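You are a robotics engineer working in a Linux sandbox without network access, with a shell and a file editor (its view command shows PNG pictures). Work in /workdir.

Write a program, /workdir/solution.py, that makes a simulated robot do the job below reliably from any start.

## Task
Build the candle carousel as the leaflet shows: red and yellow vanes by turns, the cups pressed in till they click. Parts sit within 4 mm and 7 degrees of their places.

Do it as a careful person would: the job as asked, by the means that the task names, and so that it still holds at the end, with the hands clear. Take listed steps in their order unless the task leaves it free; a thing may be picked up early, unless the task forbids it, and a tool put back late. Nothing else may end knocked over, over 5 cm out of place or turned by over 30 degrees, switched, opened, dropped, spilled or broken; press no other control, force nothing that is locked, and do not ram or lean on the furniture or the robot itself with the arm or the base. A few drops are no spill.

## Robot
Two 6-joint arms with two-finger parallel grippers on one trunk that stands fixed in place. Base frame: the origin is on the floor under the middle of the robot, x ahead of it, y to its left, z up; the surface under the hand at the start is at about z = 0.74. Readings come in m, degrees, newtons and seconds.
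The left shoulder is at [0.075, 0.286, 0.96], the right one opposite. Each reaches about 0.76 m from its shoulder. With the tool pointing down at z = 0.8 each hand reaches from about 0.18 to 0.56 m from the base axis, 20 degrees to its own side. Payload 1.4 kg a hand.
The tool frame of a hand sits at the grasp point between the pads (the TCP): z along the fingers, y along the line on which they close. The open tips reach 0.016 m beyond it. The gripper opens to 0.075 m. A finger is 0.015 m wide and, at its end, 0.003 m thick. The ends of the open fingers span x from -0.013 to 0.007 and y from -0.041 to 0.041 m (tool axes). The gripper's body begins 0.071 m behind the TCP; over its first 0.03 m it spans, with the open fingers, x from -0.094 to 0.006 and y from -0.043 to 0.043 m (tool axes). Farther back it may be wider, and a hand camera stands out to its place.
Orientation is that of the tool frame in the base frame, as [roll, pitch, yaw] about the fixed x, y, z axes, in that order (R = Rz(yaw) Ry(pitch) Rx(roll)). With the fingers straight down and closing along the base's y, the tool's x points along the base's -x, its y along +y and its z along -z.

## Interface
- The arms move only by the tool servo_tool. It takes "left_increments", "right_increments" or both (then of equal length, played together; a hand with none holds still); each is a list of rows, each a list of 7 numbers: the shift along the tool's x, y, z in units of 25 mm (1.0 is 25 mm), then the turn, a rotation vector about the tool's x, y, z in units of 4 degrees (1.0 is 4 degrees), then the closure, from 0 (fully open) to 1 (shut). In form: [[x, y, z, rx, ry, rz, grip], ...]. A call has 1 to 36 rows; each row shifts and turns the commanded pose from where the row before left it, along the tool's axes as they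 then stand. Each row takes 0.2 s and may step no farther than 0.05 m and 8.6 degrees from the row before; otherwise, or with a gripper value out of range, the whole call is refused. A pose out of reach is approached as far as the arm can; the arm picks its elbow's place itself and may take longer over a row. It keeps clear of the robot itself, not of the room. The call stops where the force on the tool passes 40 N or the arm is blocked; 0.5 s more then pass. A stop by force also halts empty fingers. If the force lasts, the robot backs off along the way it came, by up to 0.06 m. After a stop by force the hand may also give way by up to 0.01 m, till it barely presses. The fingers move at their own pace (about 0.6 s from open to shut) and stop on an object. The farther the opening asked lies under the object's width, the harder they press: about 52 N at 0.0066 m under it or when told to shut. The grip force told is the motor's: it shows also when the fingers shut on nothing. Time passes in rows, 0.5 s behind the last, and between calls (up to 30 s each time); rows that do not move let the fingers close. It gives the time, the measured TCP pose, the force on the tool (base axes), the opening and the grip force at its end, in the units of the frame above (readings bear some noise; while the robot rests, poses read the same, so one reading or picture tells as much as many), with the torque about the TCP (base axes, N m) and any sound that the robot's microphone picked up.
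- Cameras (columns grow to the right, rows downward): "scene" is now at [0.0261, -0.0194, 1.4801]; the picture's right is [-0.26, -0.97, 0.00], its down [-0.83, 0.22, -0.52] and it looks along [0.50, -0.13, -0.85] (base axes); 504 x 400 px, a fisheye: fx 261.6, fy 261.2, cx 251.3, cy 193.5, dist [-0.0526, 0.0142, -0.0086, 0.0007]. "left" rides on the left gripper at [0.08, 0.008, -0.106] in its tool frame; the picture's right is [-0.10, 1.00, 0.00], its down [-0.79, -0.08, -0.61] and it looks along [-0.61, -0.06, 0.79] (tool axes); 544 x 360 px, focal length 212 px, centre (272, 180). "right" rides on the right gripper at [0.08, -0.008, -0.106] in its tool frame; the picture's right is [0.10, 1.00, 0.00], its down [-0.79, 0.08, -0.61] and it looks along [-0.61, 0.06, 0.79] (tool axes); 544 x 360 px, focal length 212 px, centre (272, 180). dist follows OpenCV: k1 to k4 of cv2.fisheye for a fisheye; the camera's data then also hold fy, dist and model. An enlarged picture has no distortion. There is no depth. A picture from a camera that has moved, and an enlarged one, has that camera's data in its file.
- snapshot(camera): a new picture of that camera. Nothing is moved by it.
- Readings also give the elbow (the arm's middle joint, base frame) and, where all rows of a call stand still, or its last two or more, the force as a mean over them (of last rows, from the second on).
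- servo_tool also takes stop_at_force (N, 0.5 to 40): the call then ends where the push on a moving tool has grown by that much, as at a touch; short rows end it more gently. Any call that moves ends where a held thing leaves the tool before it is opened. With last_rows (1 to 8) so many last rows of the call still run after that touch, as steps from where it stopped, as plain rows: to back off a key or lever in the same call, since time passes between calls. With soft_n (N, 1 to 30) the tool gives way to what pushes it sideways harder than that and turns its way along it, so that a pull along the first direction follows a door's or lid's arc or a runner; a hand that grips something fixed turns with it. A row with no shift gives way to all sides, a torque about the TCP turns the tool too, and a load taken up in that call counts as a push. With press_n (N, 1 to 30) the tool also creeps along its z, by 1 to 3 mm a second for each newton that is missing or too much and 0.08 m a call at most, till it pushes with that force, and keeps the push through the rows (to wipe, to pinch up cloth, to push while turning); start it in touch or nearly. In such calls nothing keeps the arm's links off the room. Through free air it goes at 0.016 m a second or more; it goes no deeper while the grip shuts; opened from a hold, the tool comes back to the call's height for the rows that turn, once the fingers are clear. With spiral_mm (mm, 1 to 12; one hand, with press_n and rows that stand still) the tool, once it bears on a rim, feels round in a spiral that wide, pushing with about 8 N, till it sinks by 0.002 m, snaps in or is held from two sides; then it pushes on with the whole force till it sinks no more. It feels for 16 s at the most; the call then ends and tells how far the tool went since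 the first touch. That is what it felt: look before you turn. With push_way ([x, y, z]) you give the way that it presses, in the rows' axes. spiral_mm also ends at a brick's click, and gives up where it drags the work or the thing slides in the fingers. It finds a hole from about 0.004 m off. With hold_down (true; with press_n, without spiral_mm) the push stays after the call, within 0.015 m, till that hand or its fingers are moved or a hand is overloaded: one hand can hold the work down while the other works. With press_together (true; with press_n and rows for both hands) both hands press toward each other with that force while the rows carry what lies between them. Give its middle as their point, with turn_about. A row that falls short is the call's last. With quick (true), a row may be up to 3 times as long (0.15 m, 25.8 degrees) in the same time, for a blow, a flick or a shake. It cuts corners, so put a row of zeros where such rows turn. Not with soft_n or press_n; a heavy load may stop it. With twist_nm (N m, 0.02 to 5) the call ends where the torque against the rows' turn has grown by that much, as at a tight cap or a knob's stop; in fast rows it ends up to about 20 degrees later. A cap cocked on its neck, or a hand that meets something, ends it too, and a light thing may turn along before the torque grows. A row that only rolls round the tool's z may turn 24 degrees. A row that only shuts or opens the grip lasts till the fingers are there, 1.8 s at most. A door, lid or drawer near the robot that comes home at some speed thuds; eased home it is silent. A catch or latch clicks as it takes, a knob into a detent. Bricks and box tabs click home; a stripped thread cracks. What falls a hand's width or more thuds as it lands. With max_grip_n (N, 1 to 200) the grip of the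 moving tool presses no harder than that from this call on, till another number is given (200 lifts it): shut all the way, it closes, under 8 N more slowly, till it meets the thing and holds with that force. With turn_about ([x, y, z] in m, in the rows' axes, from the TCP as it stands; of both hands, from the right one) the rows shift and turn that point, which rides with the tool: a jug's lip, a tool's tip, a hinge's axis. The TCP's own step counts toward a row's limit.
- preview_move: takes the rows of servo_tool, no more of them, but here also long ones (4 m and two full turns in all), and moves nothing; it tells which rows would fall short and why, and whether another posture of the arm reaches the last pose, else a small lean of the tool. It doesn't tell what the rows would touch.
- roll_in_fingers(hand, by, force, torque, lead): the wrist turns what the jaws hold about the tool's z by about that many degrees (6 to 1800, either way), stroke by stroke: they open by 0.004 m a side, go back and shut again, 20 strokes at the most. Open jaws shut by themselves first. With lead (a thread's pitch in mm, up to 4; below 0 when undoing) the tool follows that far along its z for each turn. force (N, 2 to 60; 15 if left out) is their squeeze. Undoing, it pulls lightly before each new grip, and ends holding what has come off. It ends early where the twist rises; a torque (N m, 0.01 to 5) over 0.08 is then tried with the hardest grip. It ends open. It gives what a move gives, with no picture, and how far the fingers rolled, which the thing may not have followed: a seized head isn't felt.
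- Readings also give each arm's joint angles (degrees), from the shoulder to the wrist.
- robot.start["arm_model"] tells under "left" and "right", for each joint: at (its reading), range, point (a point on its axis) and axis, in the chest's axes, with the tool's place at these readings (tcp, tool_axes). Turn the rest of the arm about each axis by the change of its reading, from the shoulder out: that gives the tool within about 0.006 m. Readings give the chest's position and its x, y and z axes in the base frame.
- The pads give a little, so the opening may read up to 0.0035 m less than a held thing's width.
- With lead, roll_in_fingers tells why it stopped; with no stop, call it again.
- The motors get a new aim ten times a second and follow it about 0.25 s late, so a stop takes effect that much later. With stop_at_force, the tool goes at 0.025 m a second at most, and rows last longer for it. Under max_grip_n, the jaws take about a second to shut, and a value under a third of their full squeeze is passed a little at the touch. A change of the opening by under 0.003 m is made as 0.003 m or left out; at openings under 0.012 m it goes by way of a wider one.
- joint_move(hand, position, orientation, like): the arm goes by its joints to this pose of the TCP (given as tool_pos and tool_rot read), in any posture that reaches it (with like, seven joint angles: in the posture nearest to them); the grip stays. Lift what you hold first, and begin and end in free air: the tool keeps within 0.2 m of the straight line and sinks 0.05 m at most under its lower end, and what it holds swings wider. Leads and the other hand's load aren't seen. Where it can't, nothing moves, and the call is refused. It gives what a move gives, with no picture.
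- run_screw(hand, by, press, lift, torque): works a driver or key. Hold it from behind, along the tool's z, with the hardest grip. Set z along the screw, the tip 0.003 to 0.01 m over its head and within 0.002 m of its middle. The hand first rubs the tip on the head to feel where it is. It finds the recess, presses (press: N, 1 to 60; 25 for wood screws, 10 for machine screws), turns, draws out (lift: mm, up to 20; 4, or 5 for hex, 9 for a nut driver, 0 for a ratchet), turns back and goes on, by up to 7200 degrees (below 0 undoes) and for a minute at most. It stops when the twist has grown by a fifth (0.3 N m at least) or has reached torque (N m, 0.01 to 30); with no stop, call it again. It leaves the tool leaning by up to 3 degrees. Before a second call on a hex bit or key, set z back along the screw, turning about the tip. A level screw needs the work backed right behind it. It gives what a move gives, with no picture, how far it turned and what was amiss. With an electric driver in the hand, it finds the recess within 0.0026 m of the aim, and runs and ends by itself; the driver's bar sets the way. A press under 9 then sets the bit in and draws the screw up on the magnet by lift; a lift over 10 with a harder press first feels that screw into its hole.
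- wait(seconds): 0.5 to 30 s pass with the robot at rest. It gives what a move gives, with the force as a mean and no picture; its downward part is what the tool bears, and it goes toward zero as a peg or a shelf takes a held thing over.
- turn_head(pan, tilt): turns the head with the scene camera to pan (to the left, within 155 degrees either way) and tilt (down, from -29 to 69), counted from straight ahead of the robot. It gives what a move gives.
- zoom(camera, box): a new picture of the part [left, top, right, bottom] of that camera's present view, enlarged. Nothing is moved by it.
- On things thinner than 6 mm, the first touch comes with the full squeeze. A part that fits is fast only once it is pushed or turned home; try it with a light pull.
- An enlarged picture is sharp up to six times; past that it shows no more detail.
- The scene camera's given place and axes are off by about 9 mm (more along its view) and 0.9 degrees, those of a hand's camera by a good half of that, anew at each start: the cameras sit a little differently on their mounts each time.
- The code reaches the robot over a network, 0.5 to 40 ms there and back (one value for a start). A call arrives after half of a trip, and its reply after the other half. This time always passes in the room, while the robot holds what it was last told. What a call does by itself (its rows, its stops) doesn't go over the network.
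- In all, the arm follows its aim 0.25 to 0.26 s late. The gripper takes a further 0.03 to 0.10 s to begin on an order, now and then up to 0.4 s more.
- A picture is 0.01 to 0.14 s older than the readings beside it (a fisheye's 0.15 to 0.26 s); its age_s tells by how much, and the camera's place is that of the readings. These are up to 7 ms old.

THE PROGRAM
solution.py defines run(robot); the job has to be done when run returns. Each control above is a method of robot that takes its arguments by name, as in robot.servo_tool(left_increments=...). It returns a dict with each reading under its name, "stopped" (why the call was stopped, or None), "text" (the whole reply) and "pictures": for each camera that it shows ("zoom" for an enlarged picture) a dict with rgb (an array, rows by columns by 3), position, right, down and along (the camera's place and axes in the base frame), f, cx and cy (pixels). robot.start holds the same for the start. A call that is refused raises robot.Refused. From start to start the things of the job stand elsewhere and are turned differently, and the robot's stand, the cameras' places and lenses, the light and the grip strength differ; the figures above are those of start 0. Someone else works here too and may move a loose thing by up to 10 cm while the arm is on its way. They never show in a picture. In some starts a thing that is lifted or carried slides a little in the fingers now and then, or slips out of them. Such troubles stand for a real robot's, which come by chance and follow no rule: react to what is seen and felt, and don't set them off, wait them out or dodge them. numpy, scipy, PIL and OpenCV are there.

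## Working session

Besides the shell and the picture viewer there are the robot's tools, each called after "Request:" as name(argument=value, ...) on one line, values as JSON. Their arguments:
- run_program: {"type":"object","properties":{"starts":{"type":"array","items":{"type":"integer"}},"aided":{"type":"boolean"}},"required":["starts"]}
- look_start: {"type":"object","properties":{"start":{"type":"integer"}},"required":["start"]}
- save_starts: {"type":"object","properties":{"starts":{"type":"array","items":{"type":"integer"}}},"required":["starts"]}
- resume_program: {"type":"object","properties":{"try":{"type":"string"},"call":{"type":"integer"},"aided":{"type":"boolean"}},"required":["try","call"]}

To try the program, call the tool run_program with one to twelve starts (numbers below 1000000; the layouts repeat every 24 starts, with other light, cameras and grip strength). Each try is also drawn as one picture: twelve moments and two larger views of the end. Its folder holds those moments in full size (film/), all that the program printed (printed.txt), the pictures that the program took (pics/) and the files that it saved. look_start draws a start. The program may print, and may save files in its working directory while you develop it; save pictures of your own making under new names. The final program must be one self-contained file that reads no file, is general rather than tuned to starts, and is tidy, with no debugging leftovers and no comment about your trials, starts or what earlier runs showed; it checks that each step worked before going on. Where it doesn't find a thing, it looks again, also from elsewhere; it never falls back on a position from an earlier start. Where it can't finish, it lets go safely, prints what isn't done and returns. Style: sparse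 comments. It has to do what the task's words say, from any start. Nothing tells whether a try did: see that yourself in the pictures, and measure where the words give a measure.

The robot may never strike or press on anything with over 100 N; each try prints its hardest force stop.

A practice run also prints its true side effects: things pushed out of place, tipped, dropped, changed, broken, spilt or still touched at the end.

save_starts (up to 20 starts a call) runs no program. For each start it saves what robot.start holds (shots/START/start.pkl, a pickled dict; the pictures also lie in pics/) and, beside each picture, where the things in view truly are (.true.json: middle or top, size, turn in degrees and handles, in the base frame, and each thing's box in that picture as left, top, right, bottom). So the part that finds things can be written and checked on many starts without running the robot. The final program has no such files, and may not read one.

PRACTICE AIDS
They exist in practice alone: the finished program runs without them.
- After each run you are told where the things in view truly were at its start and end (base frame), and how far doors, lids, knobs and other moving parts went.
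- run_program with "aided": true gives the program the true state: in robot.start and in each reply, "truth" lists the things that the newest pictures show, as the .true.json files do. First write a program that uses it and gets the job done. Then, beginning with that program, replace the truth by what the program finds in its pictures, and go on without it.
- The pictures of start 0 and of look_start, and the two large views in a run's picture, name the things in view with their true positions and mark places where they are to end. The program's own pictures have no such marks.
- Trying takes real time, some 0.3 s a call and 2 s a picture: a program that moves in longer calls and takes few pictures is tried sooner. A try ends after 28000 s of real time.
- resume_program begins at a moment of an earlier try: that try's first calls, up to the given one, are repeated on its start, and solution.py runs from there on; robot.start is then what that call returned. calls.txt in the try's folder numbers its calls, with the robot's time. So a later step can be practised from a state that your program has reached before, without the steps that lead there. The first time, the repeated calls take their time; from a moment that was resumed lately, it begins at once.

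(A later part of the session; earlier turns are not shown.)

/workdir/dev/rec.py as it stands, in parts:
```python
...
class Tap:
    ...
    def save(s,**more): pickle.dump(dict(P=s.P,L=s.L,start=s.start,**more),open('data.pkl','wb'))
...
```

Request:
run_program(starts=[125,98,104,106,108,110,112,113,114,116,117,118])

```text
start 125: the program ran to its end; ended at 1648 s after 1034 calls; force stops 0; side effects: none; picture: runs/046_start125/film.png
truly, at the start (base frame, m): carousel base middle [0.476, 0.101, 0.789], turned -100.0 degrees; carousel turntable middle [0.373, -0.263, 0.836], turned 179.0 degrees; peg pumpkin middle [0.43, -0.123, 0.765], turned -108.0 degrees; slim candle middle [0.504, 0.469, 0.787], turned -104.0 degrees; peg pumpkin middle [0.766, -0.205, 0.765], turned 143.0 degrees; slim candle middle [0.486, 0.396, 0.787], turned -104.0 degrees; peg pumpkin middle [0.466, -0.364, 0.765], turned 92.0 degrees; slim candle middle [0.468, 0.323, 0.787], turned -104.0 degrees; fan hub middle [0.352, -0.397, 0.764], turned 42.0 degrees; red leaf vane middle [0.624, 0.471, 0.757], turned -56.0 degrees; yellow leaf vane middle [0.572, 0.298, 0.767], turned -13.0 degrees; red leaf vane middle [0.59, 0.371, 0.767], turned -13.0 degrees; yellow leaf vane middle [0.697, 0.005, 0.748], turned 47.0 degrees; red leaf vane middle [0.619, -0.2, 0.766], turned 0.0 degrees; candle cup middle [0.4, 0.582, 0.757], turned 120.0 degrees; candle cup middle [0.33, 0.373, 0.757], turned -17.0 degrees
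truly, at the end (base frame, m): carousel base middle [0.476, 0.101, 0.789], turned -100.0 degrees; carousel turntable middle [0.476, 0.101, 0.862], turned -121.0 degrees; peg pumpkin middle [0.477, 0.142, 0.793], turned -136.0 degrees; slim candle middle [0.537, 0.175, 0.808], turned -129.0 degrees; peg pumpkin middle [0.511, 0.08, 0.793], turned -139.0 degrees; slim candle middle [0.381, 0.117, 0.808], turned -159.0 degrees; peg pumpkin middle [0.44, 0.081, 0.793], turned -175.0 degrees; slim candle middle [0.509, 0.011, 0.808], turned -56.0 degrees; fan hub middle [0.476, 0.101, 0.965], turned 144.0 degrees; red leaf vane middle [0.408, 0.071, 0.963], turned -156.0 degrees; yellow leaf vane middle [0.544, 0.131, 0.963], turned 24.0 degrees; red leaf vane middle [0.484, 0.175, 0.963], turned 84.0 degrees; yellow leaf vane middle [0.416, 0.145, 0.963], turned 144.0 degrees; red leaf vane middle [0.535, 0.057, 0.963], turned -36.0 degrees; yellow leaf vane middle [0.468, 0.028, 0.963], turned -96.0 degrees; candle cup middle [0.381, 0.117, 0.766], turned -39.0 degrees
The carousel is built.

start 98: the program ran to its end; ended at 1531 s after 948 calls; force stops 0; side effects: none; picture: runs/046_start98/film.png
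truly, at the start (base frame, m): carousel base middle [0.454, 0.032, 0.789], turned -102.0 degrees; carousel turntable middle [0.303, -0.405, 0.836], turned 156.0 degrees; peg pumpkin middle [0.265, -0.103, 0.765], turned 81.0 degrees; slim candle middle [0.465, 0.422, 0.787], turned -101.0 degrees; peg pumpkin middle [0.428, -0.4, 0.765], turned -65.0 degrees; slim candle middle [0.451, 0.348, 0.787], turned -101.0 degrees; peg pumpkin middle [0.287, -0.172, 0.765], turned 149.0 degrees; slim candle middle [0.437, 0.275, 0.787], turned -101.0 degrees; fan hub middle [0.379, -0.198, 0.764], turned -104.0 degrees; red leaf vane middle [0.553, 0.494, 0.755], turned -113.0 degrees; yellow leaf vane middle [0.541, 0.255, 0.767], turned -10.0 degrees; red leaf vane middle [0.555, 0.328, 0.767], turned -10.0 degrees; yellow leaf vane middle [0.718, -0.095, 0.747], turned 27.0 degrees; red leaf vane middle [0.569, -0.25, 0.766], turned 0.0 degrees; yellow leaf vane middle [0.724, -0.316, 0.747], turned -48.0 degrees; candle cup middle [0.305, 0.403, 0.757], turned 1.0 degrees
truly, at the end (base frame, m): carousel base middle [0.454, 0.032, 0.789], turned -102.0 degrees; carousel turntable middle [0.454, 0.032, 0.862], turned -46.0 degrees; peg pumpkin middle [0.414, 0.044, 0.793], turned 116.0 degrees; slim candle middle [0.517, 0.104, 0.808], turned -91.0 degrees; peg pumpkin middle [0.464, -0.007, 0.793], turned 66.0 degrees; slim candle middle [0.36, 0.052, 0.808], turned -161.0 degrees; peg pumpkin middle [0.484, 0.061, 0.793], turned 140.0 degrees; slim candle middle [0.484, -0.059, 0.808], turned -45.0 degrees; fan hub middle [0.454, 0.032, 0.965], turned -148.0 degrees; red leaf vane middle [0.451, 0.106, 0.963], turned 92.0 degrees; yellow leaf vane middle [0.456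, -0.042, 0.963], turned -88.0 degrees; red leaf vane middle [0.391, -0.007, 0.963], turned -148.0 degrees; yellow leaf vane middle [0.388, 0.067, 0.963], turned 152.0 degrees; red leaf vane middle [0.519, -0.003, 0.963], turned -28.0 degrees; yellow leaf vane middle [0.516, 0.071, 0.963], turned 32.0 degrees; candle cup middle [0.36, 0.052, 0.766], turned -43.0 degrees
the red vane doesn't turn
the right hand was stopped (stopped in row 6 (right hand): the held thing left the tool; the commanded pose is now the measured one)
The carousel is built.

start 104: the program ran to its end; ended at 1539 s after 963 calls; force stops 0; side effects: none; picture: runs/046_start104/film.png
truly, at the start (base frame, m): carousel base middle [0.487, -0.004, 0.789], turned -88.0 degrees; carousel turntable middle [0.38, -0.453, 0.836], turned -12.0 degrees; peg pumpkin middle [0.505, -0.225, 0.775], turned -90.0 degrees; slim candle middle [0.514, 0.337, 0.787], turned -84.0 degrees; peg pumpkin middle [0.404, -0.2, 0.765], turned -163.0 degrees; slim candle middle [0.522, 0.263, 0.787], turned -84.0 degrees; peg pumpkin middle [0.539, -0.452, 0.765], turned 108.0 degrees; slim candle middle [0.529, 0.188, 0.787], turned -84.0 degrees; fan hub middle [0.308, -0.237, 0.764], turned -118.0 degrees; red leaf vane middle [0.529, 0.479, 0.747], turned 27.0 degrees; yellow leaf vane middle [0.635, 0.199, 0.767], turned 6.0 degrees; red leaf vane middle [0.627, 0.274, 0.767], turned 6.0 degrees; yellow leaf vane middle [0.701, -0.135, 0.747], turned 104.0 degrees; red leaf vane middle [0.724, -0.247, 0.747], turned 33.0 degrees; yellow leaf vane middle [0.756, -0.388, 0.748], turned -137.0 degrees; candle cup middle [0.471, 0.383, 0.756], turned 62.0 degrees
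truly, at the end (base frame, m): carousel base middle [0.487, -0.004, 0.789], turned -88.0 degrees; carousel turntable middle [0.487, -0.004, 0.862], turned 101.0 degrees; peg pumpkin middle [0.514, -0.035, 0.793], turned 35.0 degrees; slim candle middle [0.532, 0.081, 0.808], turned -59.0 degrees; peg pumpkin middle [0.5, 0.035, 0.793], turned -170.0 degrees; slim candle middle [0.538, -0.086, 0.808], turned -110.0 degrees; peg pumpkin middle [0.447, -0.012, 0.793], turned -174.0 degrees; slim candle middle [0.391, -0.008, 0.808], turned 170.0 degrees; fan hub middle [0.487, -0.004, 0.965], turned -174.0 degrees; red leaf vane middle [0.53, -0.064, 0.963], turned -54.0 degrees; yellow leaf vane middle [0.561, 0.003, 0.963], turned 6.0 degrees; red leaf vane middle [0.518, 0.063, 0.963], turned 66.0 degrees; yellow leaf vane middle [0.444, 0.056, 0.963], turned 126.0 degrees; red leaf vane middle [0.414, -0.012, 0.963], turned -174.0 degrees; yellow leaf vane middle [0.457, -0.072, 0.963], turned -114.0 degrees; candle cup middle [0.391, -0.008, 0.766], turned -103.0 degrees
The carousel is built.

start 106: the program ran to its end; ended at 1640 s after 1026 calls; force stops 0; side effects: none; picture: runs/046_start106/film.png
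truly, at the start (base frame, m): carousel base middle [0.523, -0.007, 0.789], turned -71.0 degrees; carousel turntable middle [0.36, -0.475, 0.836], turned 83.0 degrees; peg pumpkin middle [0.366, -0.214, 0.765], turned -17.0 degrees; slim candle middle [0.469, 0.359, 0.787], turned -90.0 degrees; peg pumpkin middle [0.461, -0.21, 0.765], turned 54.0 degrees; slim candle middle [0.468, 0.284, 0.787], turned -90.0 degrees; peg pumpkin middle [0.322, -0.134, 0.765], turned -89.0 degrees; slim candle middle [0.468, 0.209, 0.787], turned -90.0 degrees; fan hub middle [0.351, -0.302, 0.764], turned -103.0 degrees; red leaf vane middle [0.555, 0.408, 0.751], turned 1.0 degrees; yellow leaf vane middle [0.574, 0.208, 0.767], turned 0.0 degrees; red leaf vane middle [0.575, 0.283, 0.767], turned 0.0 degrees; yellow leaf vane middle [0.696, -0.226, 0.748], turned 25.0 degrees; red leaf vane middle [0.619, -0.3, 0.766], turned 0.0 degrees; yellow leaf vane middle [0.631, -0.472, 0.748], turned -170.0 degrees; candle cup middle [0.471, 0.504, 0.757], turned 144.0 degrees
truly, at the end (base frame, m): carousel base middle [0.467, -0.063, 0.789], turned -71.0 degrees; carousel turntable middle [0.467, -0.063, 0.862], turned -129.0 degrees; peg pumpkin middle [0.428, -0.078, 0.793], turned 52.0 degrees; slim candle middle [0.376, -0.094, 0.808], turned -139.0 degrees; peg pumpkin middle [0.474, -0.022, 0.793], turned 17.0 degrees; slim candle middle [0.54, -0.126, 0.808], turned 141.0 degrees; peg pumpkin middle [0.498, -0.089, 0.793], turned -63.0 degrees; slim candle middle [0.485, 0.031, 0.808], turned 170.0 degrees; fan hub middle [0.467, -0.063, 0.965], turned 140.0 degrees; red leaf vane middle [0.537, -0.039, 0.963], turned 20.0 degrees; yellow leaf vane middle [0.523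, -0.112, 0.963], turned -40.0 degrees; red leaf vane middle [0.411, -0.016, 0.963], turned 140.0 degrees; yellow leaf vane middle [0.481, 0.009, 0.963], turned 80.0 degrees; red leaf vane middle [0.454, -0.136, 0.963], turned -100.0 degrees; yellow leaf vane middle [0.397, -0.089, 0.963], turned -160.0 degrees; candle cup middle [0.485, 0.031, 0.766], turned 1.0 degrees
The carousel is built.

start 108: the program ran to its end; ended at 1608 s after 1005 calls; force stops 0; side effects: none; picture: runs/046_start108/film.png
truly, at the start (base frame, m): carousel base middle [0.455, 0.027, 0.789], turned -72.0 degrees; carousel turntable middle [0.385, -0.31, 0.836], turned -112.0 degrees; peg pumpkin middle [0.447, -0.182, 0.765], turned -142.0 degrees; slim candle middle [0.458, 0.4, 0.787], turned -89.0 degrees; peg pumpkin middle [0.539, -0.48, 0.765], turned 4.0 degrees; slim candle middle [0.46, 0.325, 0.787], turned -89.0 degrees; peg pumpkin middle [0.768, -0.238, 0.765], turned 65.0 degrees; slim candle middle [0.461, 0.25, 0.787], turned -89.0 degrees; fan hub middle [0.372, -0.181, 0.764], turned -97.0 degrees; red leaf vane middle [0.566, 0.504, 0.747], turned 23.0 degrees; yellow leaf vane middle [0.568, 0.252, 0.767], turned 1.0 degrees; red leaf vane middle [0.566, 0.327, 0.767], turned 1.0 degrees; yellow leaf vane middle [0.619, -0.175, 0.766], turned 0.0 degrees; red leaf vane middle [0.619, -0.25, 0.766], turned 0.0 degrees; yellow leaf vane middle [0.744, -0.345, 0.747], turned -42.0 degrees; candle cup middle [0.347, 0.506, 0.757], turned -170.0 degrees
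truly, at the end (base frame, m): carousel base middle [0.455, 0.027, 0.789], turned -72.0 degrees; carousel turntable middle [0.455, 0.027, 0.862], turned -133.0 degrees; peg pumpkin middle [0.464, 0.066, 0.793], turned 104.0 degrees; slim candle middle [0.363, -0.002, 0.808], turned -141.0 degrees; peg pumpkin middle [0.416, 0.014, 0.793], turned 91.0 degrees; slim candle middle [0.526, -0.038, 0.808], turned -122.0 degrees; peg pumpkin middle [0.484, -0.002, 0.793], turned 154.0 degrees; slim candle middle [0.475, 0.121, 0.808], turned 150.0 degrees; fan hub middle [0.455, 0.027, 0.965], turned 107.0 degrees; red leaf vane middle [0.434, 0.098, 0.963], turned 107.0 degrees; yellow leaf vane middle [0.476, -0.044, 0.963], turned -73.0 degrees; red leaf vane middle [0.527, 0.009, 0.963], turned -13.0 degrees; yellow leaf vane middle [0.383, 0.044, 0.963], turned 167.0 degrees; red leaf vane middle [0.404, -0.027, 0.963], turned -133.0 degrees; yellow leaf vane middle [0.506, 0.08, 0.963], turned 47.0 degrees; candle cup middle [0.475, 0.121, 0.766], turned 30.0 degrees
the hub isn't where it was
The carousel is built.

start 110: the program ran to its end; ended at 1539 s after 957 calls; force stops 0; side effects: none; picture: runs/046_start110/film.png
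truly, at the start (base frame, m): carousel base middle [0.469, 0.059, 0.789], turned -100.0 degrees; carousel turntable middle [0.563, -0.458, 0.836], turned 179.0 degrees; peg pumpkin middle [0.28, -0.152, 0.765], turned 34.0 degrees; slim candle middle [0.402, 0.405, 0.787], turned -90.0 degrees; peg pumpkin middle [0.372, -0.119, 0.765], turned 153.0 degrees; slim candle middle [0.402, 0.33, 0.787], turned -90.0 degrees; peg pumpkin middle [0.276, -0.381, 0.765], turned -75.0 degrees; slim candle middle [0.402, 0.255, 0.787], turned -90.0 degrees; fan hub middle [0.342, -0.302, 0.764], turned -88.0 degrees; red leaf vane middle [0.521, 0.493, 0.747], turned -46.0 degrees; yellow leaf vane middle [0.508, 0.255, 0.767], turned 0.0 degrees; red leaf vane middle [0.508, 0.33, 0.767], turned 0.0 degrees; yellow leaf vane middle [0.727, -0.066, 0.747], turned -2.0 degrees; red leaf vane middle [0.569, -0.25, 0.766], turned 0.0 degrees; yellow leaf vane middle [0.569, -0.325, 0.766], turned 0.0 degrees; candle cup middle [0.272, 0.427, 0.757], turned 127.0 degrees
truly, at the end (base frame, m): carousel base middle [0.469, 0.059, 0.789], turned -100.0 degrees; carousel turntable middle [0.469, 0.059, 0.862], turned -148.0 degrees; peg pumpkin middle [0.488, 0.095, 0.793], turned 33.0 degrees; slim candle middle [0.531, 0.133, 0.808], turned -67.0 degrees; peg pumpkin middle [0.428, 0.057, 0.793], turned 66.0 degrees; slim candle middle [0.502, -0.031, 0.808], turned -49.0 degrees; peg pumpkin middle [0.491, 0.024, 0.793], turned 87.0 degrees; slim candle middle [0.374, 0.075, 0.808], turned 142.0 degrees; fan hub middle [0.469, 0.059, 0.965], turned 70.0 degrees; red leaf vane middle [0.542, 0.071, 0.963], turned 9.0 degrees; yellow leaf vane middle [0.516, 0.002, 0.963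], turned -50.0 degrees; red leaf vane middle [0.422, 0.116, 0.963], turned 130.0 degrees; yellow leaf vane middle [0.396, 0.047, 0.963], turned -171.0 degrees; red leaf vane middle [0.443, -0.01, 0.963], turned -110.0 degrees; yellow leaf vane middle [0.495, 0.128, 0.963], turned 69.0 degrees; candle cup middle [0.374, 0.075, 0.766], turned -59.0 degrees
The carousel is built.

start 112: the program ran to its end; ended at 1613 s after 981 calls; force stops 0; side effects: none; picture: runs/046_start112/film.png
truly, at the start (base frame, m): carousel base middle [0.453, 0.015, 0.789], turned -85.0 degrees; carousel turntable middle [0.53, -0.461, 0.836], turned -180.0 degrees; peg pumpkin middle [0.255, -0.091, 0.765], turned -133.0 degrees; slim candle middle [0.46, 0.372, 0.787], turned -99.0 degrees; peg pumpkin middle [0.319, -0.202, 0.765], turned -73.0 degrees; slim candle middle [0.449, 0.298, 0.787], turned -99.0 degrees; peg pumpkin middle [0.377, -0.208, 0.765], turned 84.0 degrees; slim candle middle [0.437, 0.224, 0.787], turned -99.0 degrees; fan hub middle [0.307, -0.359, 0.764], turned -177.0 degrees; red leaf vane middle [0.47, 0.535, 0.747], turned -163.0 degrees; yellow leaf vane middle [0.543, 0.208, 0.767], turned -8.0 degrees; red leaf vane middle [0.554, 0.282, 0.767], turned -8.0 degrees; yellow leaf vane middle [0.746, -0.093, 0.747], turned -61.0 degrees; red leaf vane middle [0.586, -0.249, 0.766], turned -3.0 degrees; candle cup middle [0.315, 0.47, 0.757], turned 53.0 degrees; candle cup middle [0.313, 0.355, 0.757], turned 84.0 degrees
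truly, at the end (base frame, m): carousel base middle [0.453, 0.015, 0.789], turned -85.0 degrees; carousel turntable middle [0.453, 0.015, 0.862], turned -18.0 degrees; peg pumpkin middle [0.413, 0.007, 0.793], turned -49.0 degrees; slim candle middle [0.494, 0.102, 0.808], turned -67.0 degrees; peg pumpkin middle [0.465, 0.054, 0.793], turned -80.0 degrees; slim candle middle [0.358, 0.007, 0.808], turned -144.0 degrees; peg pumpkin middle [0.48, -0.016, 0.793], turned 125.0 degrees; slim candle middle [0.507, -0.064, 0.808], turned -29.0 degrees; fan hub middle [0.453, 0.015, 0.965], turned -121.0 degrees; red leaf vane middle [0.49, 0.079, 0.963], turned 59.0 degrees; yellow leaf vane middle [0.527, 0.014, 0.963], turned -1.0 degrees; red leaf vane middle [0.489, -0.049, 0.963], turned -61.0 degrees; yellow leaf vane middle [0.417, 0.08, 0.963], turned 119.0 degrees; red leaf vane middle [0.379, 0.016, 0.963], turned 179.0 degrees; yellow leaf vane middle [0.415, -0.049, 0.963], turned -121.0 degrees; candle cup middle [0.494, 0.102, 0.766], turned -115.0 degrees
the hub isn't where it was
The carousel is built.

start 113: the program ran to its end; ended at 1822 s after 1163 calls; force stops 0; side effects: none; picture: runs/046_start113/film.png
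truly, at the start (base frame, m): carousel base middle [0.49, 0.133, 0.789], turned -67.0 degrees; carousel turntable middle [0.365, -0.286, 0.836], turned -161.0 degrees; peg pumpkin middle [0.266, 0.199, 0.765], turned -59.0 degrees; slim candle middle [0.485, 0.531, 0.787], turned -85.0 degrees; peg pumpkin middle [0.296, -0.11, 0.765], turned 61.0 degrees; slim candle middle [0.491, 0.456, 0.787], turned -85.0 degrees; peg pumpkin middle [0.706, -0.316, 0.765], turned -37.0 degrees; slim candle middle [0.497, 0.381, 0.787], turned -85.0 degrees; fan hub middle [0.397, -0.105, 0.764], turned -72.0 degrees; red leaf vane middle [0.591, 0.539, 0.767], turned 5.0 degrees; yellow leaf vane middle [0.603, 0.389, 0.767], turned 5.0 degrees; red leaf vane middle [0.597, 0.464, 0.767], turned 5.0 degrees; yellow leaf vane middle [0.598, -0.074, 0.766], turned 2.0 degrees; red leaf vane middle [0.6, -0.149, 0.766], turned 2.0 degrees; yellow leaf vane middle [0.602, -0.224, 0.766], turned 2.0 degrees; candle cup middle [0.343, 0.504, 0.757], turned -12.0 degrees
truly, at the end (base frame, m): carousel base middle [0.49, 0.133, 0.789], turned -67.0 degrees; carousel turntable middle [0.49, 0.133, 0.862], turned -163.0 degrees; peg pumpkin middle [0.517, 0.163, 0.793], turned 9.0 degrees; slim candle middle [0.501, 0.228, 0.808], turned -136.0 degrees; peg pumpkin middle [0.45, 0.143, 0.793], turned -172.0 degrees; slim candle middle [0.401, 0.096, 0.808], turned -146.0 degrees; peg pumpkin middle [0.502, 0.094, 0.793], turned 36.0 degrees; slim candle middle [0.566, 0.075, 0.808], turned -17.0 degrees; fan hub middle [0.49, 0.133, 0.965], turned -128.0 degrees; red leaf vane middle [0.461, 0.201, 0.963], turned 113.0 degrees; yellow leaf vane middle [0.518, 0.065, 0.963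], turned -67.0 degrees; red leaf vane middle [0.445, 0.074, 0.963], turned -127.0 degrees; yellow leaf vane middle [0.416, 0.143, 0.963], turned 172.0 degrees; red leaf vane middle [0.563, 0.123, 0.963], turned -8.0 degrees; yellow leaf vane middle [0.535, 0.191, 0.963], turned 52.0 degrees; candle cup middle [0.502, 0.228, 0.766], turned -157.0 degrees
the left hand was stopped (it met something)
the yellow vane doesn't go into its place
The carousel is built.

start 114: the program ran to its end; ended at 2072 s after 1209 calls; force stops 0; side effects: none; picture: runs/046_start114/film.png
truly, at the start (base frame, m): carousel base middle [0.493, -0.029, 0.789], turned -83.0 degrees; carousel turntable middle [0.32, -0.362, 0.836], turned -103.0 degrees; peg pumpkin middle [0.463, -0.482, 0.765], turned 17.0 degrees; slim candle middle [0.414, 0.345, 0.787], turned -97.0 degrees; peg pumpkin middle [0.287, -0.244, 0.765], turned -20.0 degrees; slim candle middle [0.405, 0.27, 0.787], turned -97.0 degrees; peg pumpkin middle [0.287, -0.496, 0.765], turned 33.0 degrees; slim candle middle [0.396, 0.196, 0.787], turned -97.0 degrees; fan hub middle [0.296, -0.156, 0.764], turned -133.0 degrees; red leaf vane middle [0.561, 0.439, 0.747], turned 25.0 degrees; yellow leaf vane middle [0.501, 0.183, 0.767], turned -7.0 degrees; red leaf vane middle [0.511, 0.257, 0.767], turned -7.0 degrees; yellow leaf vane middle [0.746, -0.143, 0.747], turned 54.0 degrees; yellow leaf vane middle [0.573, -0.462, 0.747], turned 114.0 degrees; candle cup middle [0.36, 0.444, 0.757], turned -152.0 degrees; candle cup middle [0.255, 0.326, 0.757], turned -59.0 degrees
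truly, at the end (base frame, m): carousel base middle [0.553, -0.067, 0.789], turned -84.0 degrees; carousel turntable middle [0.553, -0.067, 0.862], turned -22.0 degrees; peg pumpkin middle [0.513, -0.073, 0.793], turned 102.0 degrees; slim candle middle [0.61, -0.145, 0.808], turned -66.0 degrees; peg pumpkin middle [0.579, -0.099, 0.793], turned -10.0 degrees; slim candle middle [0.592, 0.021, 0.808], turned 162.0 degrees; peg pumpkin middle [0.569, -0.029, 0.793], turned 55.0 degrees; slim candle middle [0.458, -0.077, 0.808], turned 125.0 degrees; fan hub middle [0.553, -0.067, 0.965], turned 10.0 degrees; red leaf vane middle [0.578, 0.003, 0.963], turned 71.0 degrees; yellow leaf vane middle [0.529, -0.137, 0.963], turned -110.0 degrees; red leaf vane middle [0.601, -0.124, 0.963], turned -50.0 degrees; yellow leaf vane middle [0.505, -0.011, 0.963], turned 130.0 degrees; red leaf vane middle [0.481, -0.081, 0.963], turned -170.0 degrees; yellow leaf vane middle [0.626, -0.054, 0.963], turned 10.0 degrees; candle cup middle [0.458, -0.077, 0.766], turned 136.0 degrees
the yellow vane isn't where it was
the yellow vane isn't where it was
the yellow vane isn't where it was
no yellow vane is to be seen
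The carousel is built.

start 116: the program ran to its end; ended at 1557 s after 967 calls; force stops 0; side effects: none; picture: runs/046_start116/film.png
truly, at the start (base frame, m): carousel base middle [0.46, -0.035, 0.789], turned -99.0 degrees; carousel turntable middle [0.279, -0.488, 0.836], turned -82.0 degrees; peg pumpkin middle [0.317, -0.358, 0.765], turned -138.0 degrees; slim candle middle [0.416, 0.369, 0.787], turned -89.0 degrees; peg pumpkin middle [0.244, -0.327, 0.765], turned -36.0 degrees; slim candle middle [0.417, 0.294, 0.787], turned -89.0 degrees; peg pumpkin middle [0.485, -0.51, 0.765], turned 132.0 degrees; slim candle middle [0.419, 0.219, 0.787], turned -89.0 degrees; fan hub middle [0.267, -0.169, 0.764], turned -76.0 degrees; red leaf vane middle [0.522, 0.371, 0.767], turned 1.0 degrees; yellow leaf vane middle [0.525, 0.221, 0.767], turned 2.0 degrees; red leaf vane middle [0.524, 0.296, 0.767], turned 2.0 degrees; yellow leaf vane middle [0.505, -0.255, 0.766], turned 0.0 degrees; red leaf vane middle [0.505, -0.33, 0.766], turned 0.0 degrees; yellow leaf vane middle [0.632, -0.394, 0.747], turned -155.0 degrees; candle cup middle [0.272, 0.393, 0.757], turned -114.0 degrees
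truly, at the end (base frame, m): carousel base middle [0.46, -0.035, 0.789], turned -99.0 degrees; carousel turntable middle [0.46, -0.035, 0.862], turned 79.0 degrees; peg pumpkin middle [0.42, -0.027, 0.793], turned -63.0 degrees; slim candle middle [0.52, 0.04, 0.808], turned -56.0 degrees; peg pumpkin middle [0.487, -0.004, 0.793], turned -43.0 degrees; slim candle middle [0.365, -0.021, 0.808], turned -130.0 degrees; peg pumpkin middle [0.474, -0.073, 0.793], turned -171.0 degrees; slim candle middle [0.496, -0.124, 0.808], turned 171.0 degrees; fan hub middle [0.46, -0.035, 0.965], turned -102.0 degrees; red leaf vane middle [0.405, 0.014, 0.963], turned 138.0 degrees; yellow leaf vane middle [0.516, -0.084, 0.963], turned -42.0 degrees; red leaf vane middle [0.445, -0.107, 0.963], turned -102.0 degrees; yellow leaf vane middle [0.39, -0.059, 0.963], turned -162.0 degrees; red leaf vane middle [0.53, -0.011, 0.963], turned 18.0 degrees; yellow leaf vane middle [0.475, 0.038, 0.963], turned 78.0 degrees; candle cup middle [0.366, -0.021, 0.766], turned -157.0 degrees
The carousel is built.

start 117: the program ran to its end; ended at 1795 s after 1082 calls; force stops 0; side effects: none; picture: runs/046_start117/film.png
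truly, at the start (base frame, m): carousel base middle [0.537, 0.012, 0.789], turned -79.0 degrees; carousel turntable middle [0.362, -0.489, 0.836], turned -63.0 degrees; peg pumpkin middle [0.428, -0.336, 0.754], turned -102.0 degrees; slim candle middle [0.452, 0.355, 0.787], turned -90.0 degrees; peg pumpkin middle [0.364, -0.373, 0.755], turned 126.0 degrees; slim candle middle [0.452, 0.28, 0.787], turned -90.0 degrees; peg pumpkin middle [0.501, -0.481, 0.765], turned -47.0 degrees; slim candle middle [0.452, 0.205, 0.787], turned -90.0 degrees; fan hub middle [0.328, -0.158, 0.764], turned -80.0 degrees; red leaf vane middle [0.627, 0.438, 0.748], turned -20.0 degrees; yellow leaf vane middle [0.558, 0.205, 0.767], turned 0.0 degrees; red leaf vane middle [0.558, 0.28, 0.767], turned 0.0 degrees; yellow leaf vane middle [0.625, -0.231, 0.766], turned -3.0 degrees; red leaf vane middle [0.621, -0.306, 0.766], turned -3.0 degrees; yellow leaf vane middle [0.617, -0.381, 0.766], turned -3.0 degrees; candle cup middle [0.492, 0.491, 0.757], turned -98.0 degrees
truly, at the end (base frame, m): carousel base middle [0.537, 0.012, 0.789], turned -79.0 degrees; carousel turntable middle [0.537, 0.012, 0.862], turned 46.0 degrees; peg pumpkin middle [0.507, 0.04, 0.793], turned 62.0 degrees; slim candle middle [0.599, -0.06, 0.808], turned -50.0 degrees; peg pumpkin middle [0.576, 0.023, 0.793], turned 22.0 degrees; slim candle middle [0.443, -0.006, 0.808], turned 149.0 degrees; peg pumpkin middle [0.527, -0.028, 0.793], turned 80.0 degrees; slim candle middle [0.568, 0.103, 0.808], turned -172.0 degrees; fan hub middle [0.537, 0.012, 0.965], turned 48.0 degrees; red leaf vane middle [0.609, -0.003, 0.963], turned -12.0 degrees; yellow leaf vane middle [0.56, -0.058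, 0.963], turned -72.0 degrees; red leaf vane middle [0.514, 0.083, 0.963], turned 108.0 degrees; yellow leaf vane middle [0.465, 0.028, 0.963], turned 168.0 degrees; red leaf vane middle [0.487, -0.043, 0.963], turned -132.0 degrees; yellow leaf vane middle [0.586, 0.067, 0.963], turned 48.0 degrees; candle cup middle [0.443, -0.006, 0.766], turned 131.0 degrees
the turntable isn't where it was
the red vane sticks in its board
The carousel is built.

start 118: the program ran to its end; ended at 1562 s after 978 calls; force stops 0; side effects: none; picture: runs/046_start118/film.png
truly, at the start (base frame, m): carousel base middle [0.466, 0.042, 0.789], turned 23.0 degrees; carousel turntable middle [0.497, -0.455, 0.836], turned -34.0 degrees; peg pumpkin middle [0.426, -0.185, 0.765], turned 169.0 degrees; slim candle middle [0.454, 0.405, 0.787], turned -88.0 degrees; peg pumpkin middle [0.669, -0.114, 0.765], turned -122.0 degrees; slim candle middle [0.457, 0.33, 0.787], turned -88.0 degrees; peg pumpkin middle [0.35, -0.335, 0.765], turned 88.0 degrees; slim candle middle [0.46, 0.255, 0.787], turned -88.0 degrees; fan hub middle [0.348, -0.208, 0.764], turned 134.0 degrees; red leaf vane middle [0.522, 0.516, 0.747], turned 145.0 degrees; yellow leaf vane middle [0.566, 0.259, 0.767], turned 3.0 degrees; red leaf vane middle [0.563, 0.334, 0.767], turned 3.0 degrees; yellow leaf vane middle [0.619, -0.175, 0.766], turned 0.0 degrees; red leaf vane middle [0.687, -0.262, 0.748], turned 8.0 degrees; yellow leaf vane middle [0.757, -0.36, 0.747], turned -6.0 degrees; candle cup middle [0.384, 0.539, 0.757], turned 8.0 degrees
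truly, at the end (base frame, m): carousel base middle [0.466, 0.042, 0.789], turned 23.0 degrees; carousel turntable middle [0.466, 0.042, 0.862], turned -6.0 degrees; peg pumpkin middle [0.47, 0.082, 0.793], turned 48.0 degrees; slim candle middle [0.524, 0.119, 0.808], turned -85.0 degrees; peg pumpkin middle [0.429, 0.025, 0.793], turned -135.0 degrees; slim candle middle [0.371, 0.054, 0.808], turned -129.0 degrees; peg pumpkin middle [0.499, 0.018, 0.793], turned 133.0 degrees; slim candle middle [0.503, -0.046, 0.808], turned -27.0 degrees; fan hub middle [0.466, 0.042, 0.965], turned -70.0 degrees; red leaf vane middle [0.491, -0.028, 0.963], turned -70.0 degrees; yellow leaf vane middle [0.539, 0.029, 0.963], turned -10.0 degrees; red leaf vane middle [0.393, 0.054, 0.963], turned 170.0 degrees; yellow leaf vane middle [0.418, -0.015, 0.963], turned -130.0 degrees; red leaf vane middle [0.513, 0.099, 0.963], turned 50.0 degrees; yellow leaf vane middle [0.44, 0.111, 0.963], turned 110.0 degrees; candle cup middle [0.371, 0.053, 0.766], turned -160.0 degrees
The carousel is built.
```

```bash
cd /workdir; md5sum solution.py dev/solution_046.py; wc -l solution.py; ls runs | tail -14; ls runs/046_start98; grep -n "open(\|pickle\|np.load\|imread\|truth" solution.py | head
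```

```text
31426f94f032c396d506f0a095b8b165  solution.py
31426f94f032c396d506f0a095b8b165  dev/solution_046.py
2916 solution.py
045_start97
045_start99
046_start104
046_start106
046_start108
046_start110
046_start112
046_start113
046_start114
046_start116
046_start117
046_start118
046_start125
046_start98
calls.txt
film
film.png
pics
printed.txt
solution.py
```

View /workdir/runs/046_start98/film.png

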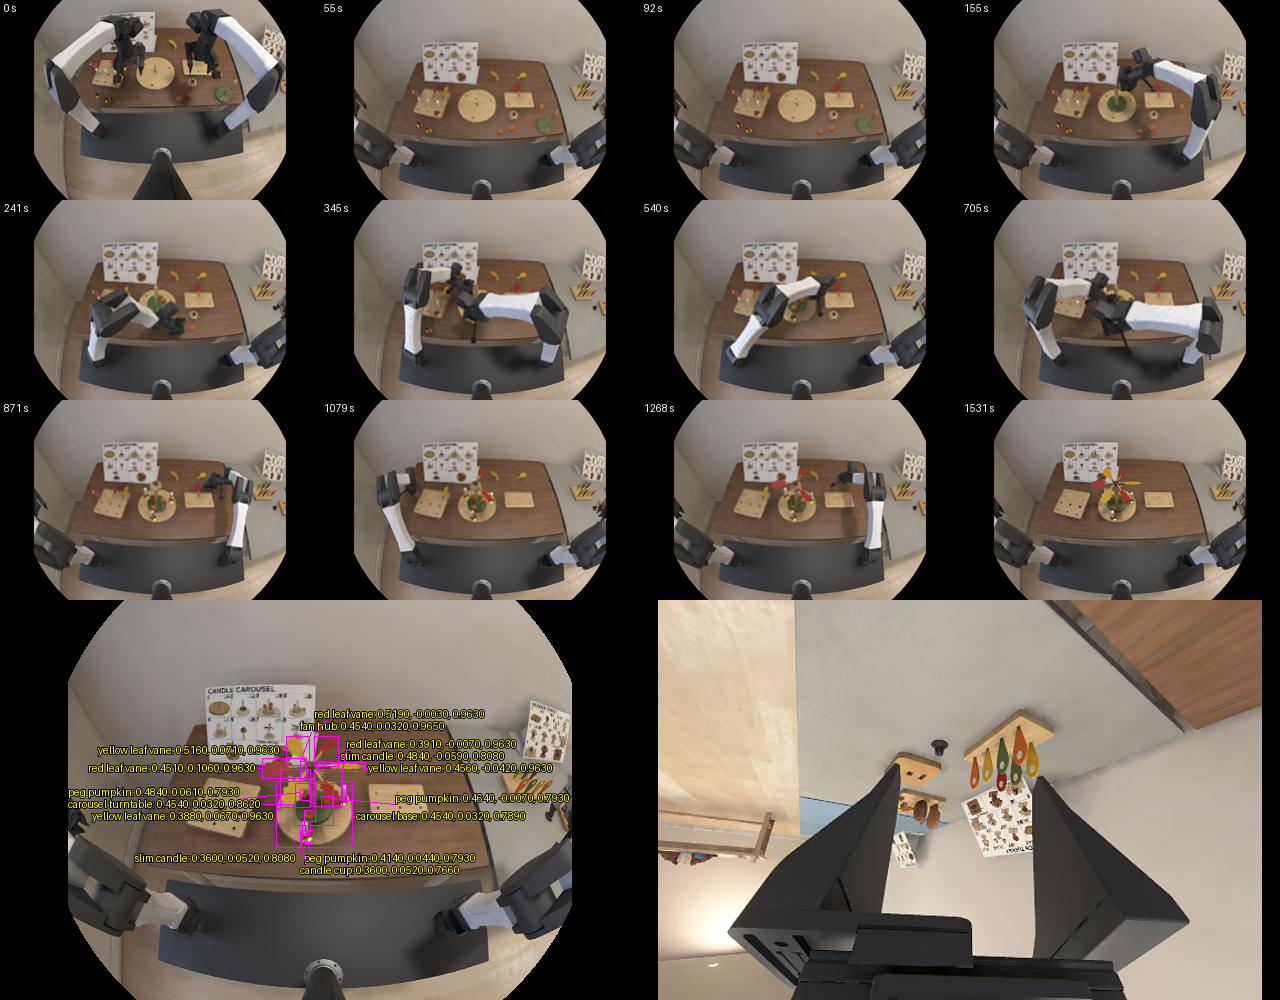

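View /workdir/runs/046_start114/film.png

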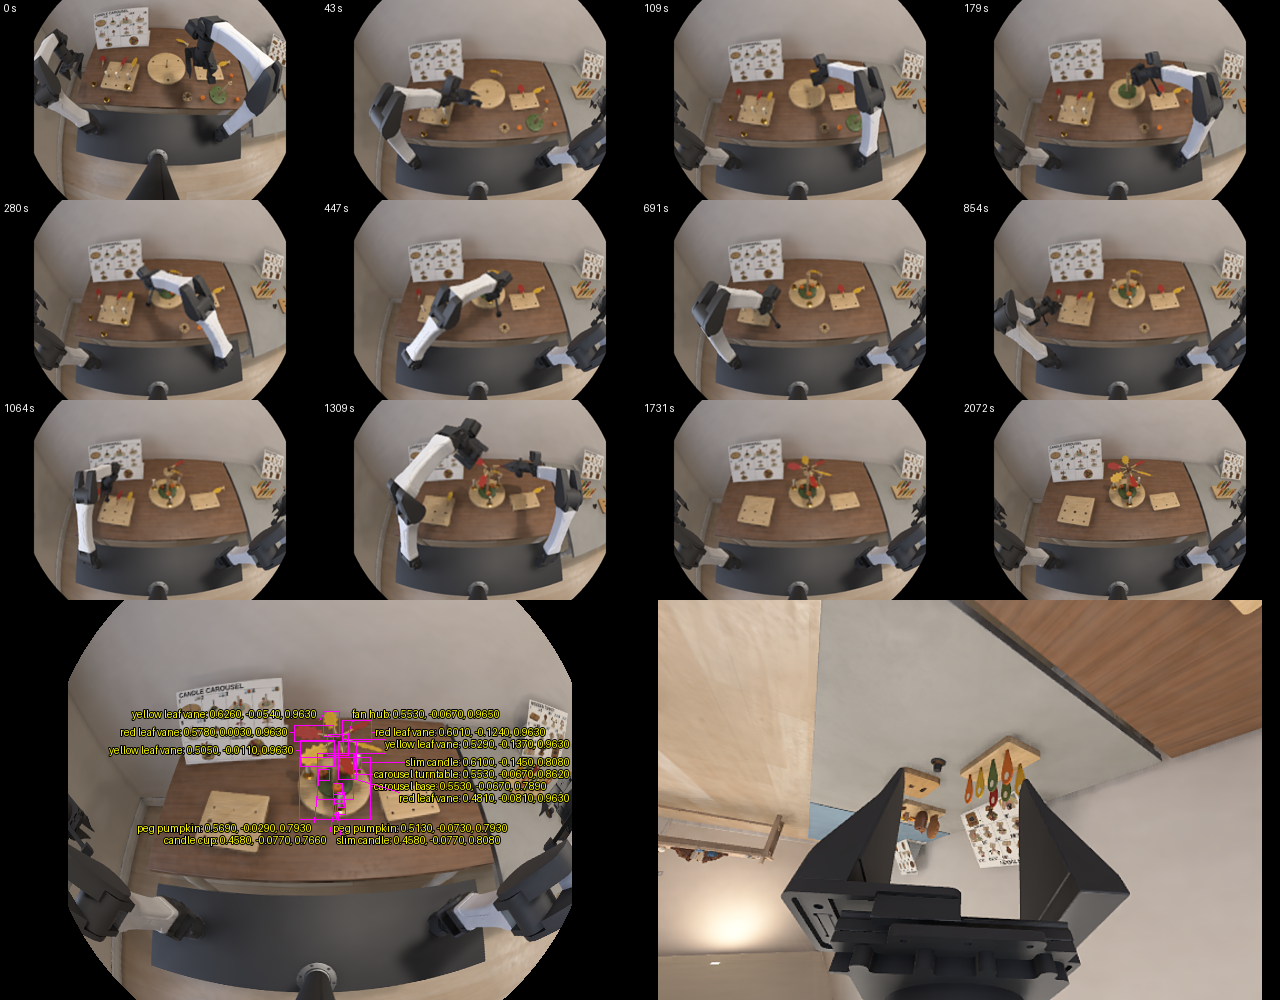

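```bash
cd /workdir; for s in 98 106 114; do echo "== $s"; cat runs/046_start$s/printed.txt | tail -25; done; cmp solution.py runs/046_start98/solution.py && echo same
```

```text
== 98
the red vane doesn't turn
the right hand was stopped (stopped in row 6 (right hand): the held thing left the tool; the commanded pose is now the measured one)
The carousel is built.
== 106
The carousel is built.
== 114
the yellow vane isn't where it was
the yellow vane isn't where it was
the yellow vane isn't where it was
no yellow vane is to be seen
The carousel is built.
same
```

View /workdir/runs/046_start106/film.png

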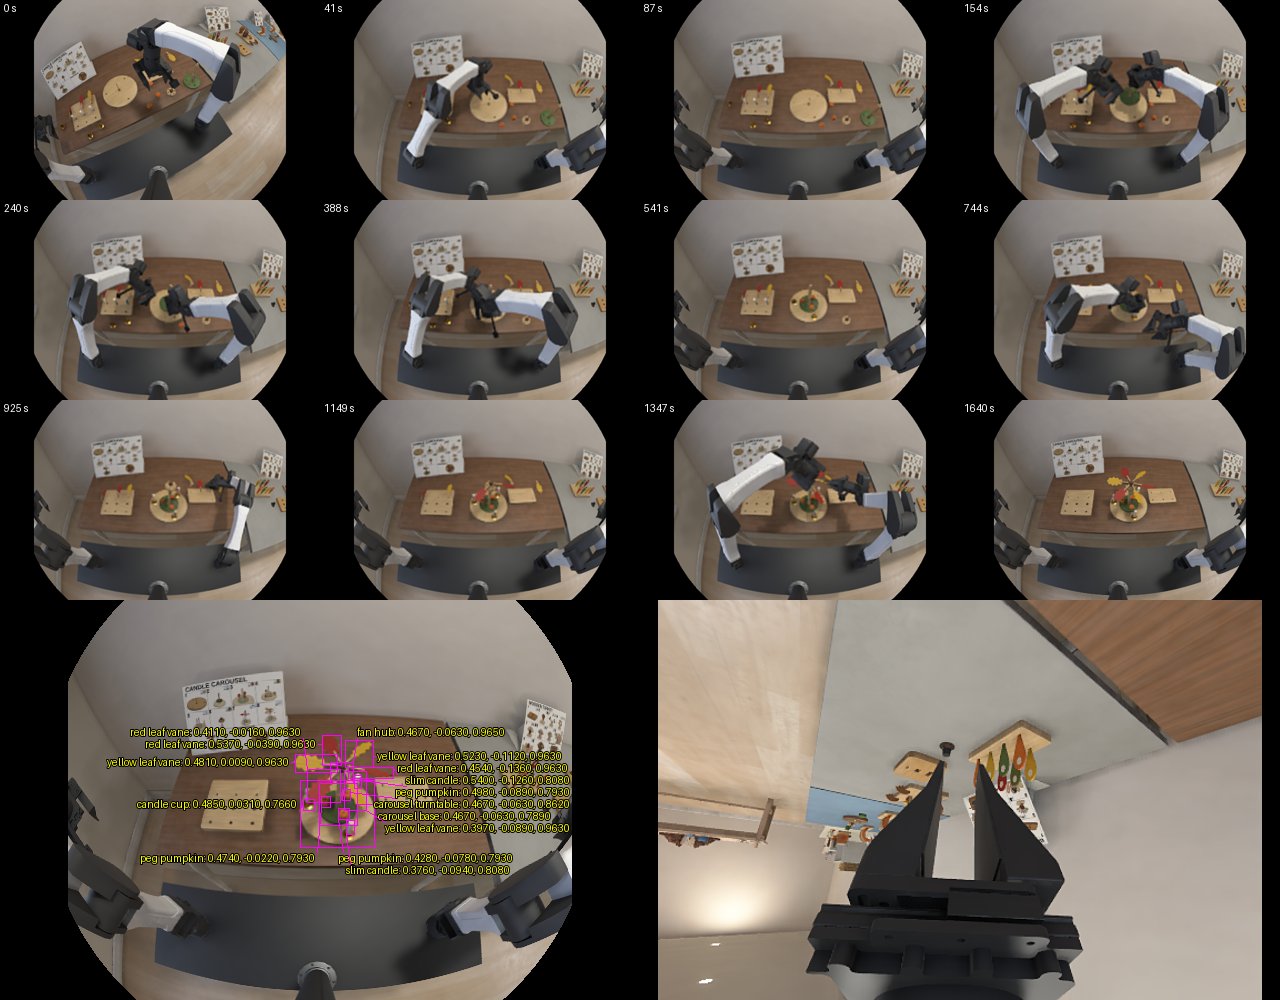

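```bash
cd /workdir; for s in 106 114; do echo "== $s"; head -40 runs/046_start$s/calls.txt | cut -c1-170; ls runs/046_start$s/pics | grep scene.png | head -12; done
```

```text
== 106
1 2.6 s servo_tool
2 5.3 s servo_tool
3 6.7 s turn_head
4 6.7 s snapshot
5 6.7 s zoom
6 6.8 s zoom
7 6.8 s zoom
8 8.1 s zoom
9 8.4 s zoom
10 9.1 s zoom
11 9.7 s zoom
12 10.2 s zoom
13 11.2 s zoom
14 11.7 s zoom
15 12.7 s zoom
16 18.3 s zoom
17 19.2 s zoom
18 23.2 s servo_tool
19 24.2 s wait
20 24.2 s snapshot
21 28.6 s servo_tool
22 29.6 s wait
23 29.7 s snapshot
24 32.2 s servo_tool
25 33.2 s wait
26 33.3 s snapshot
27 34.0 s servo_tool
28 35.0 s wait
29 35.0 s snapshot
30 38.4 s servo_tool
31 39.4 s wait
32 39.5 s snapshot
33 41.2 s servo_tool
34 42.2 s wait
35 42.2 s snapshot
36 44.6 s servo_tool
37 45.6 s wait
38 45.6 s snapshot
39 52.1 s servo_tool
40 52.2 s zoom
000_scene.png
005_scene.png
== 114
1 2.6 s servo_tool
2 5.7 s servo_tool
3 6.9 s turn_head
4 6.9 s snapshot
5 6.9 s zoom
6 7.0 s zoom
7 7.0 s zoom
8 8.3 s zoom
9 8.8 s zoom
10 9.5 s zoom
11 10.1 s zoom
12 11.3 s zoom
13 11.8 s zoom
14 12.2 s zoom
15 12.8 s zoom
16 14.3 s zoom
17 15.9 s zoom
18 16.2 s zoom
19 16.6 s zoom
20 18.0 s zoom
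21 21.9 s servo_tool
22 22.9 s wait
23 23.0 s snapshot
24 26.8 s servo_tool
25 27.8 s wait
26 27.8 s snapshot
27 28.6 s servo_tool
28 29.6 s wait
29 29.6 s snapshot
30 32.4 s servo_tool
31 33.4 s wait
32 33.4 s snapshot
33 37.8 s servo_tool
34 38.8 s wait
35 38.8 s snapshot
36 40.8 s servo_tool
37 41.8 s wait
38 41.8 s snapshot
39 43.2 s servo_tool
40 44.2 s wait
000_scene.png
005_scene.png
```

```bash
cd /workdir; ls runs/046_start106/pics | grep png | head -40 | tr '\n' ' '; echo; ls runs/046_start106/film; python3 - <<'E'
from PIL import Image, ImageDraw
import glob,os
rows=[]
for s in (106,114):
    d=f'runs/046_start{s}'
    f=sorted(glob.glob(d+'/film/*.png'))
    ims=[d+'/pics/005_scene.png']+f[1:3]
    print(ims)
    rows.append([Image.open(i).convert('RGB').resize((504,400)) for i in ims])
W=Image.new('RGB',(504*3,800))
for r,row in enumerate(rows):
    for c,im in enumerate(row): W.paste(im,(504*c,400*r))
W.save('/tmp/base_move.png')
E
```

```text
000_left.png 000_right.png 000_scene.png 005_scene.png 006_zoom.png 007_zoom.png 008_zoom.png 009_zoom.png 010_zoom.png 011_zoom.png 012_zoom.png 013_zoom.png 014_zoom.png 015_zoom.png 017_zoom.png 018_zoom.png 020_zoom.png 024_left.png 028_left.png 031_left.png 035_left.png 038_left.png 042_left.png 045_left.png 048_zoom.png 049_zoom.png 050_zoom.png 051_zoom.png 052_zoom.png 056_left.png 059_left.png 063_left.png 066_left.png 070_left.png 073_left.png 077_left.png 080_zoom.png 081_zoom.png 082_zoom.png 083_zoom.png 
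00_0s.png
01_41s.png
02_87s.png
03_154s.png
04_240s.png
05_388s.png
06_541s.png
07_744s.png
08_925s.png
09_1149s.png
10_1347s.png
11_1640s.png
['runs/046_start106/pics/005_scene.png', 'runs/046_start106/film/01_41s.png', 'runs/046_start106/film/02_87s.png']
['runs/046_start114/pics/005_scene.png', 'runs/046_start114/film/01_43s.png', 'runs/046_start114/film/02_109s.png']
```

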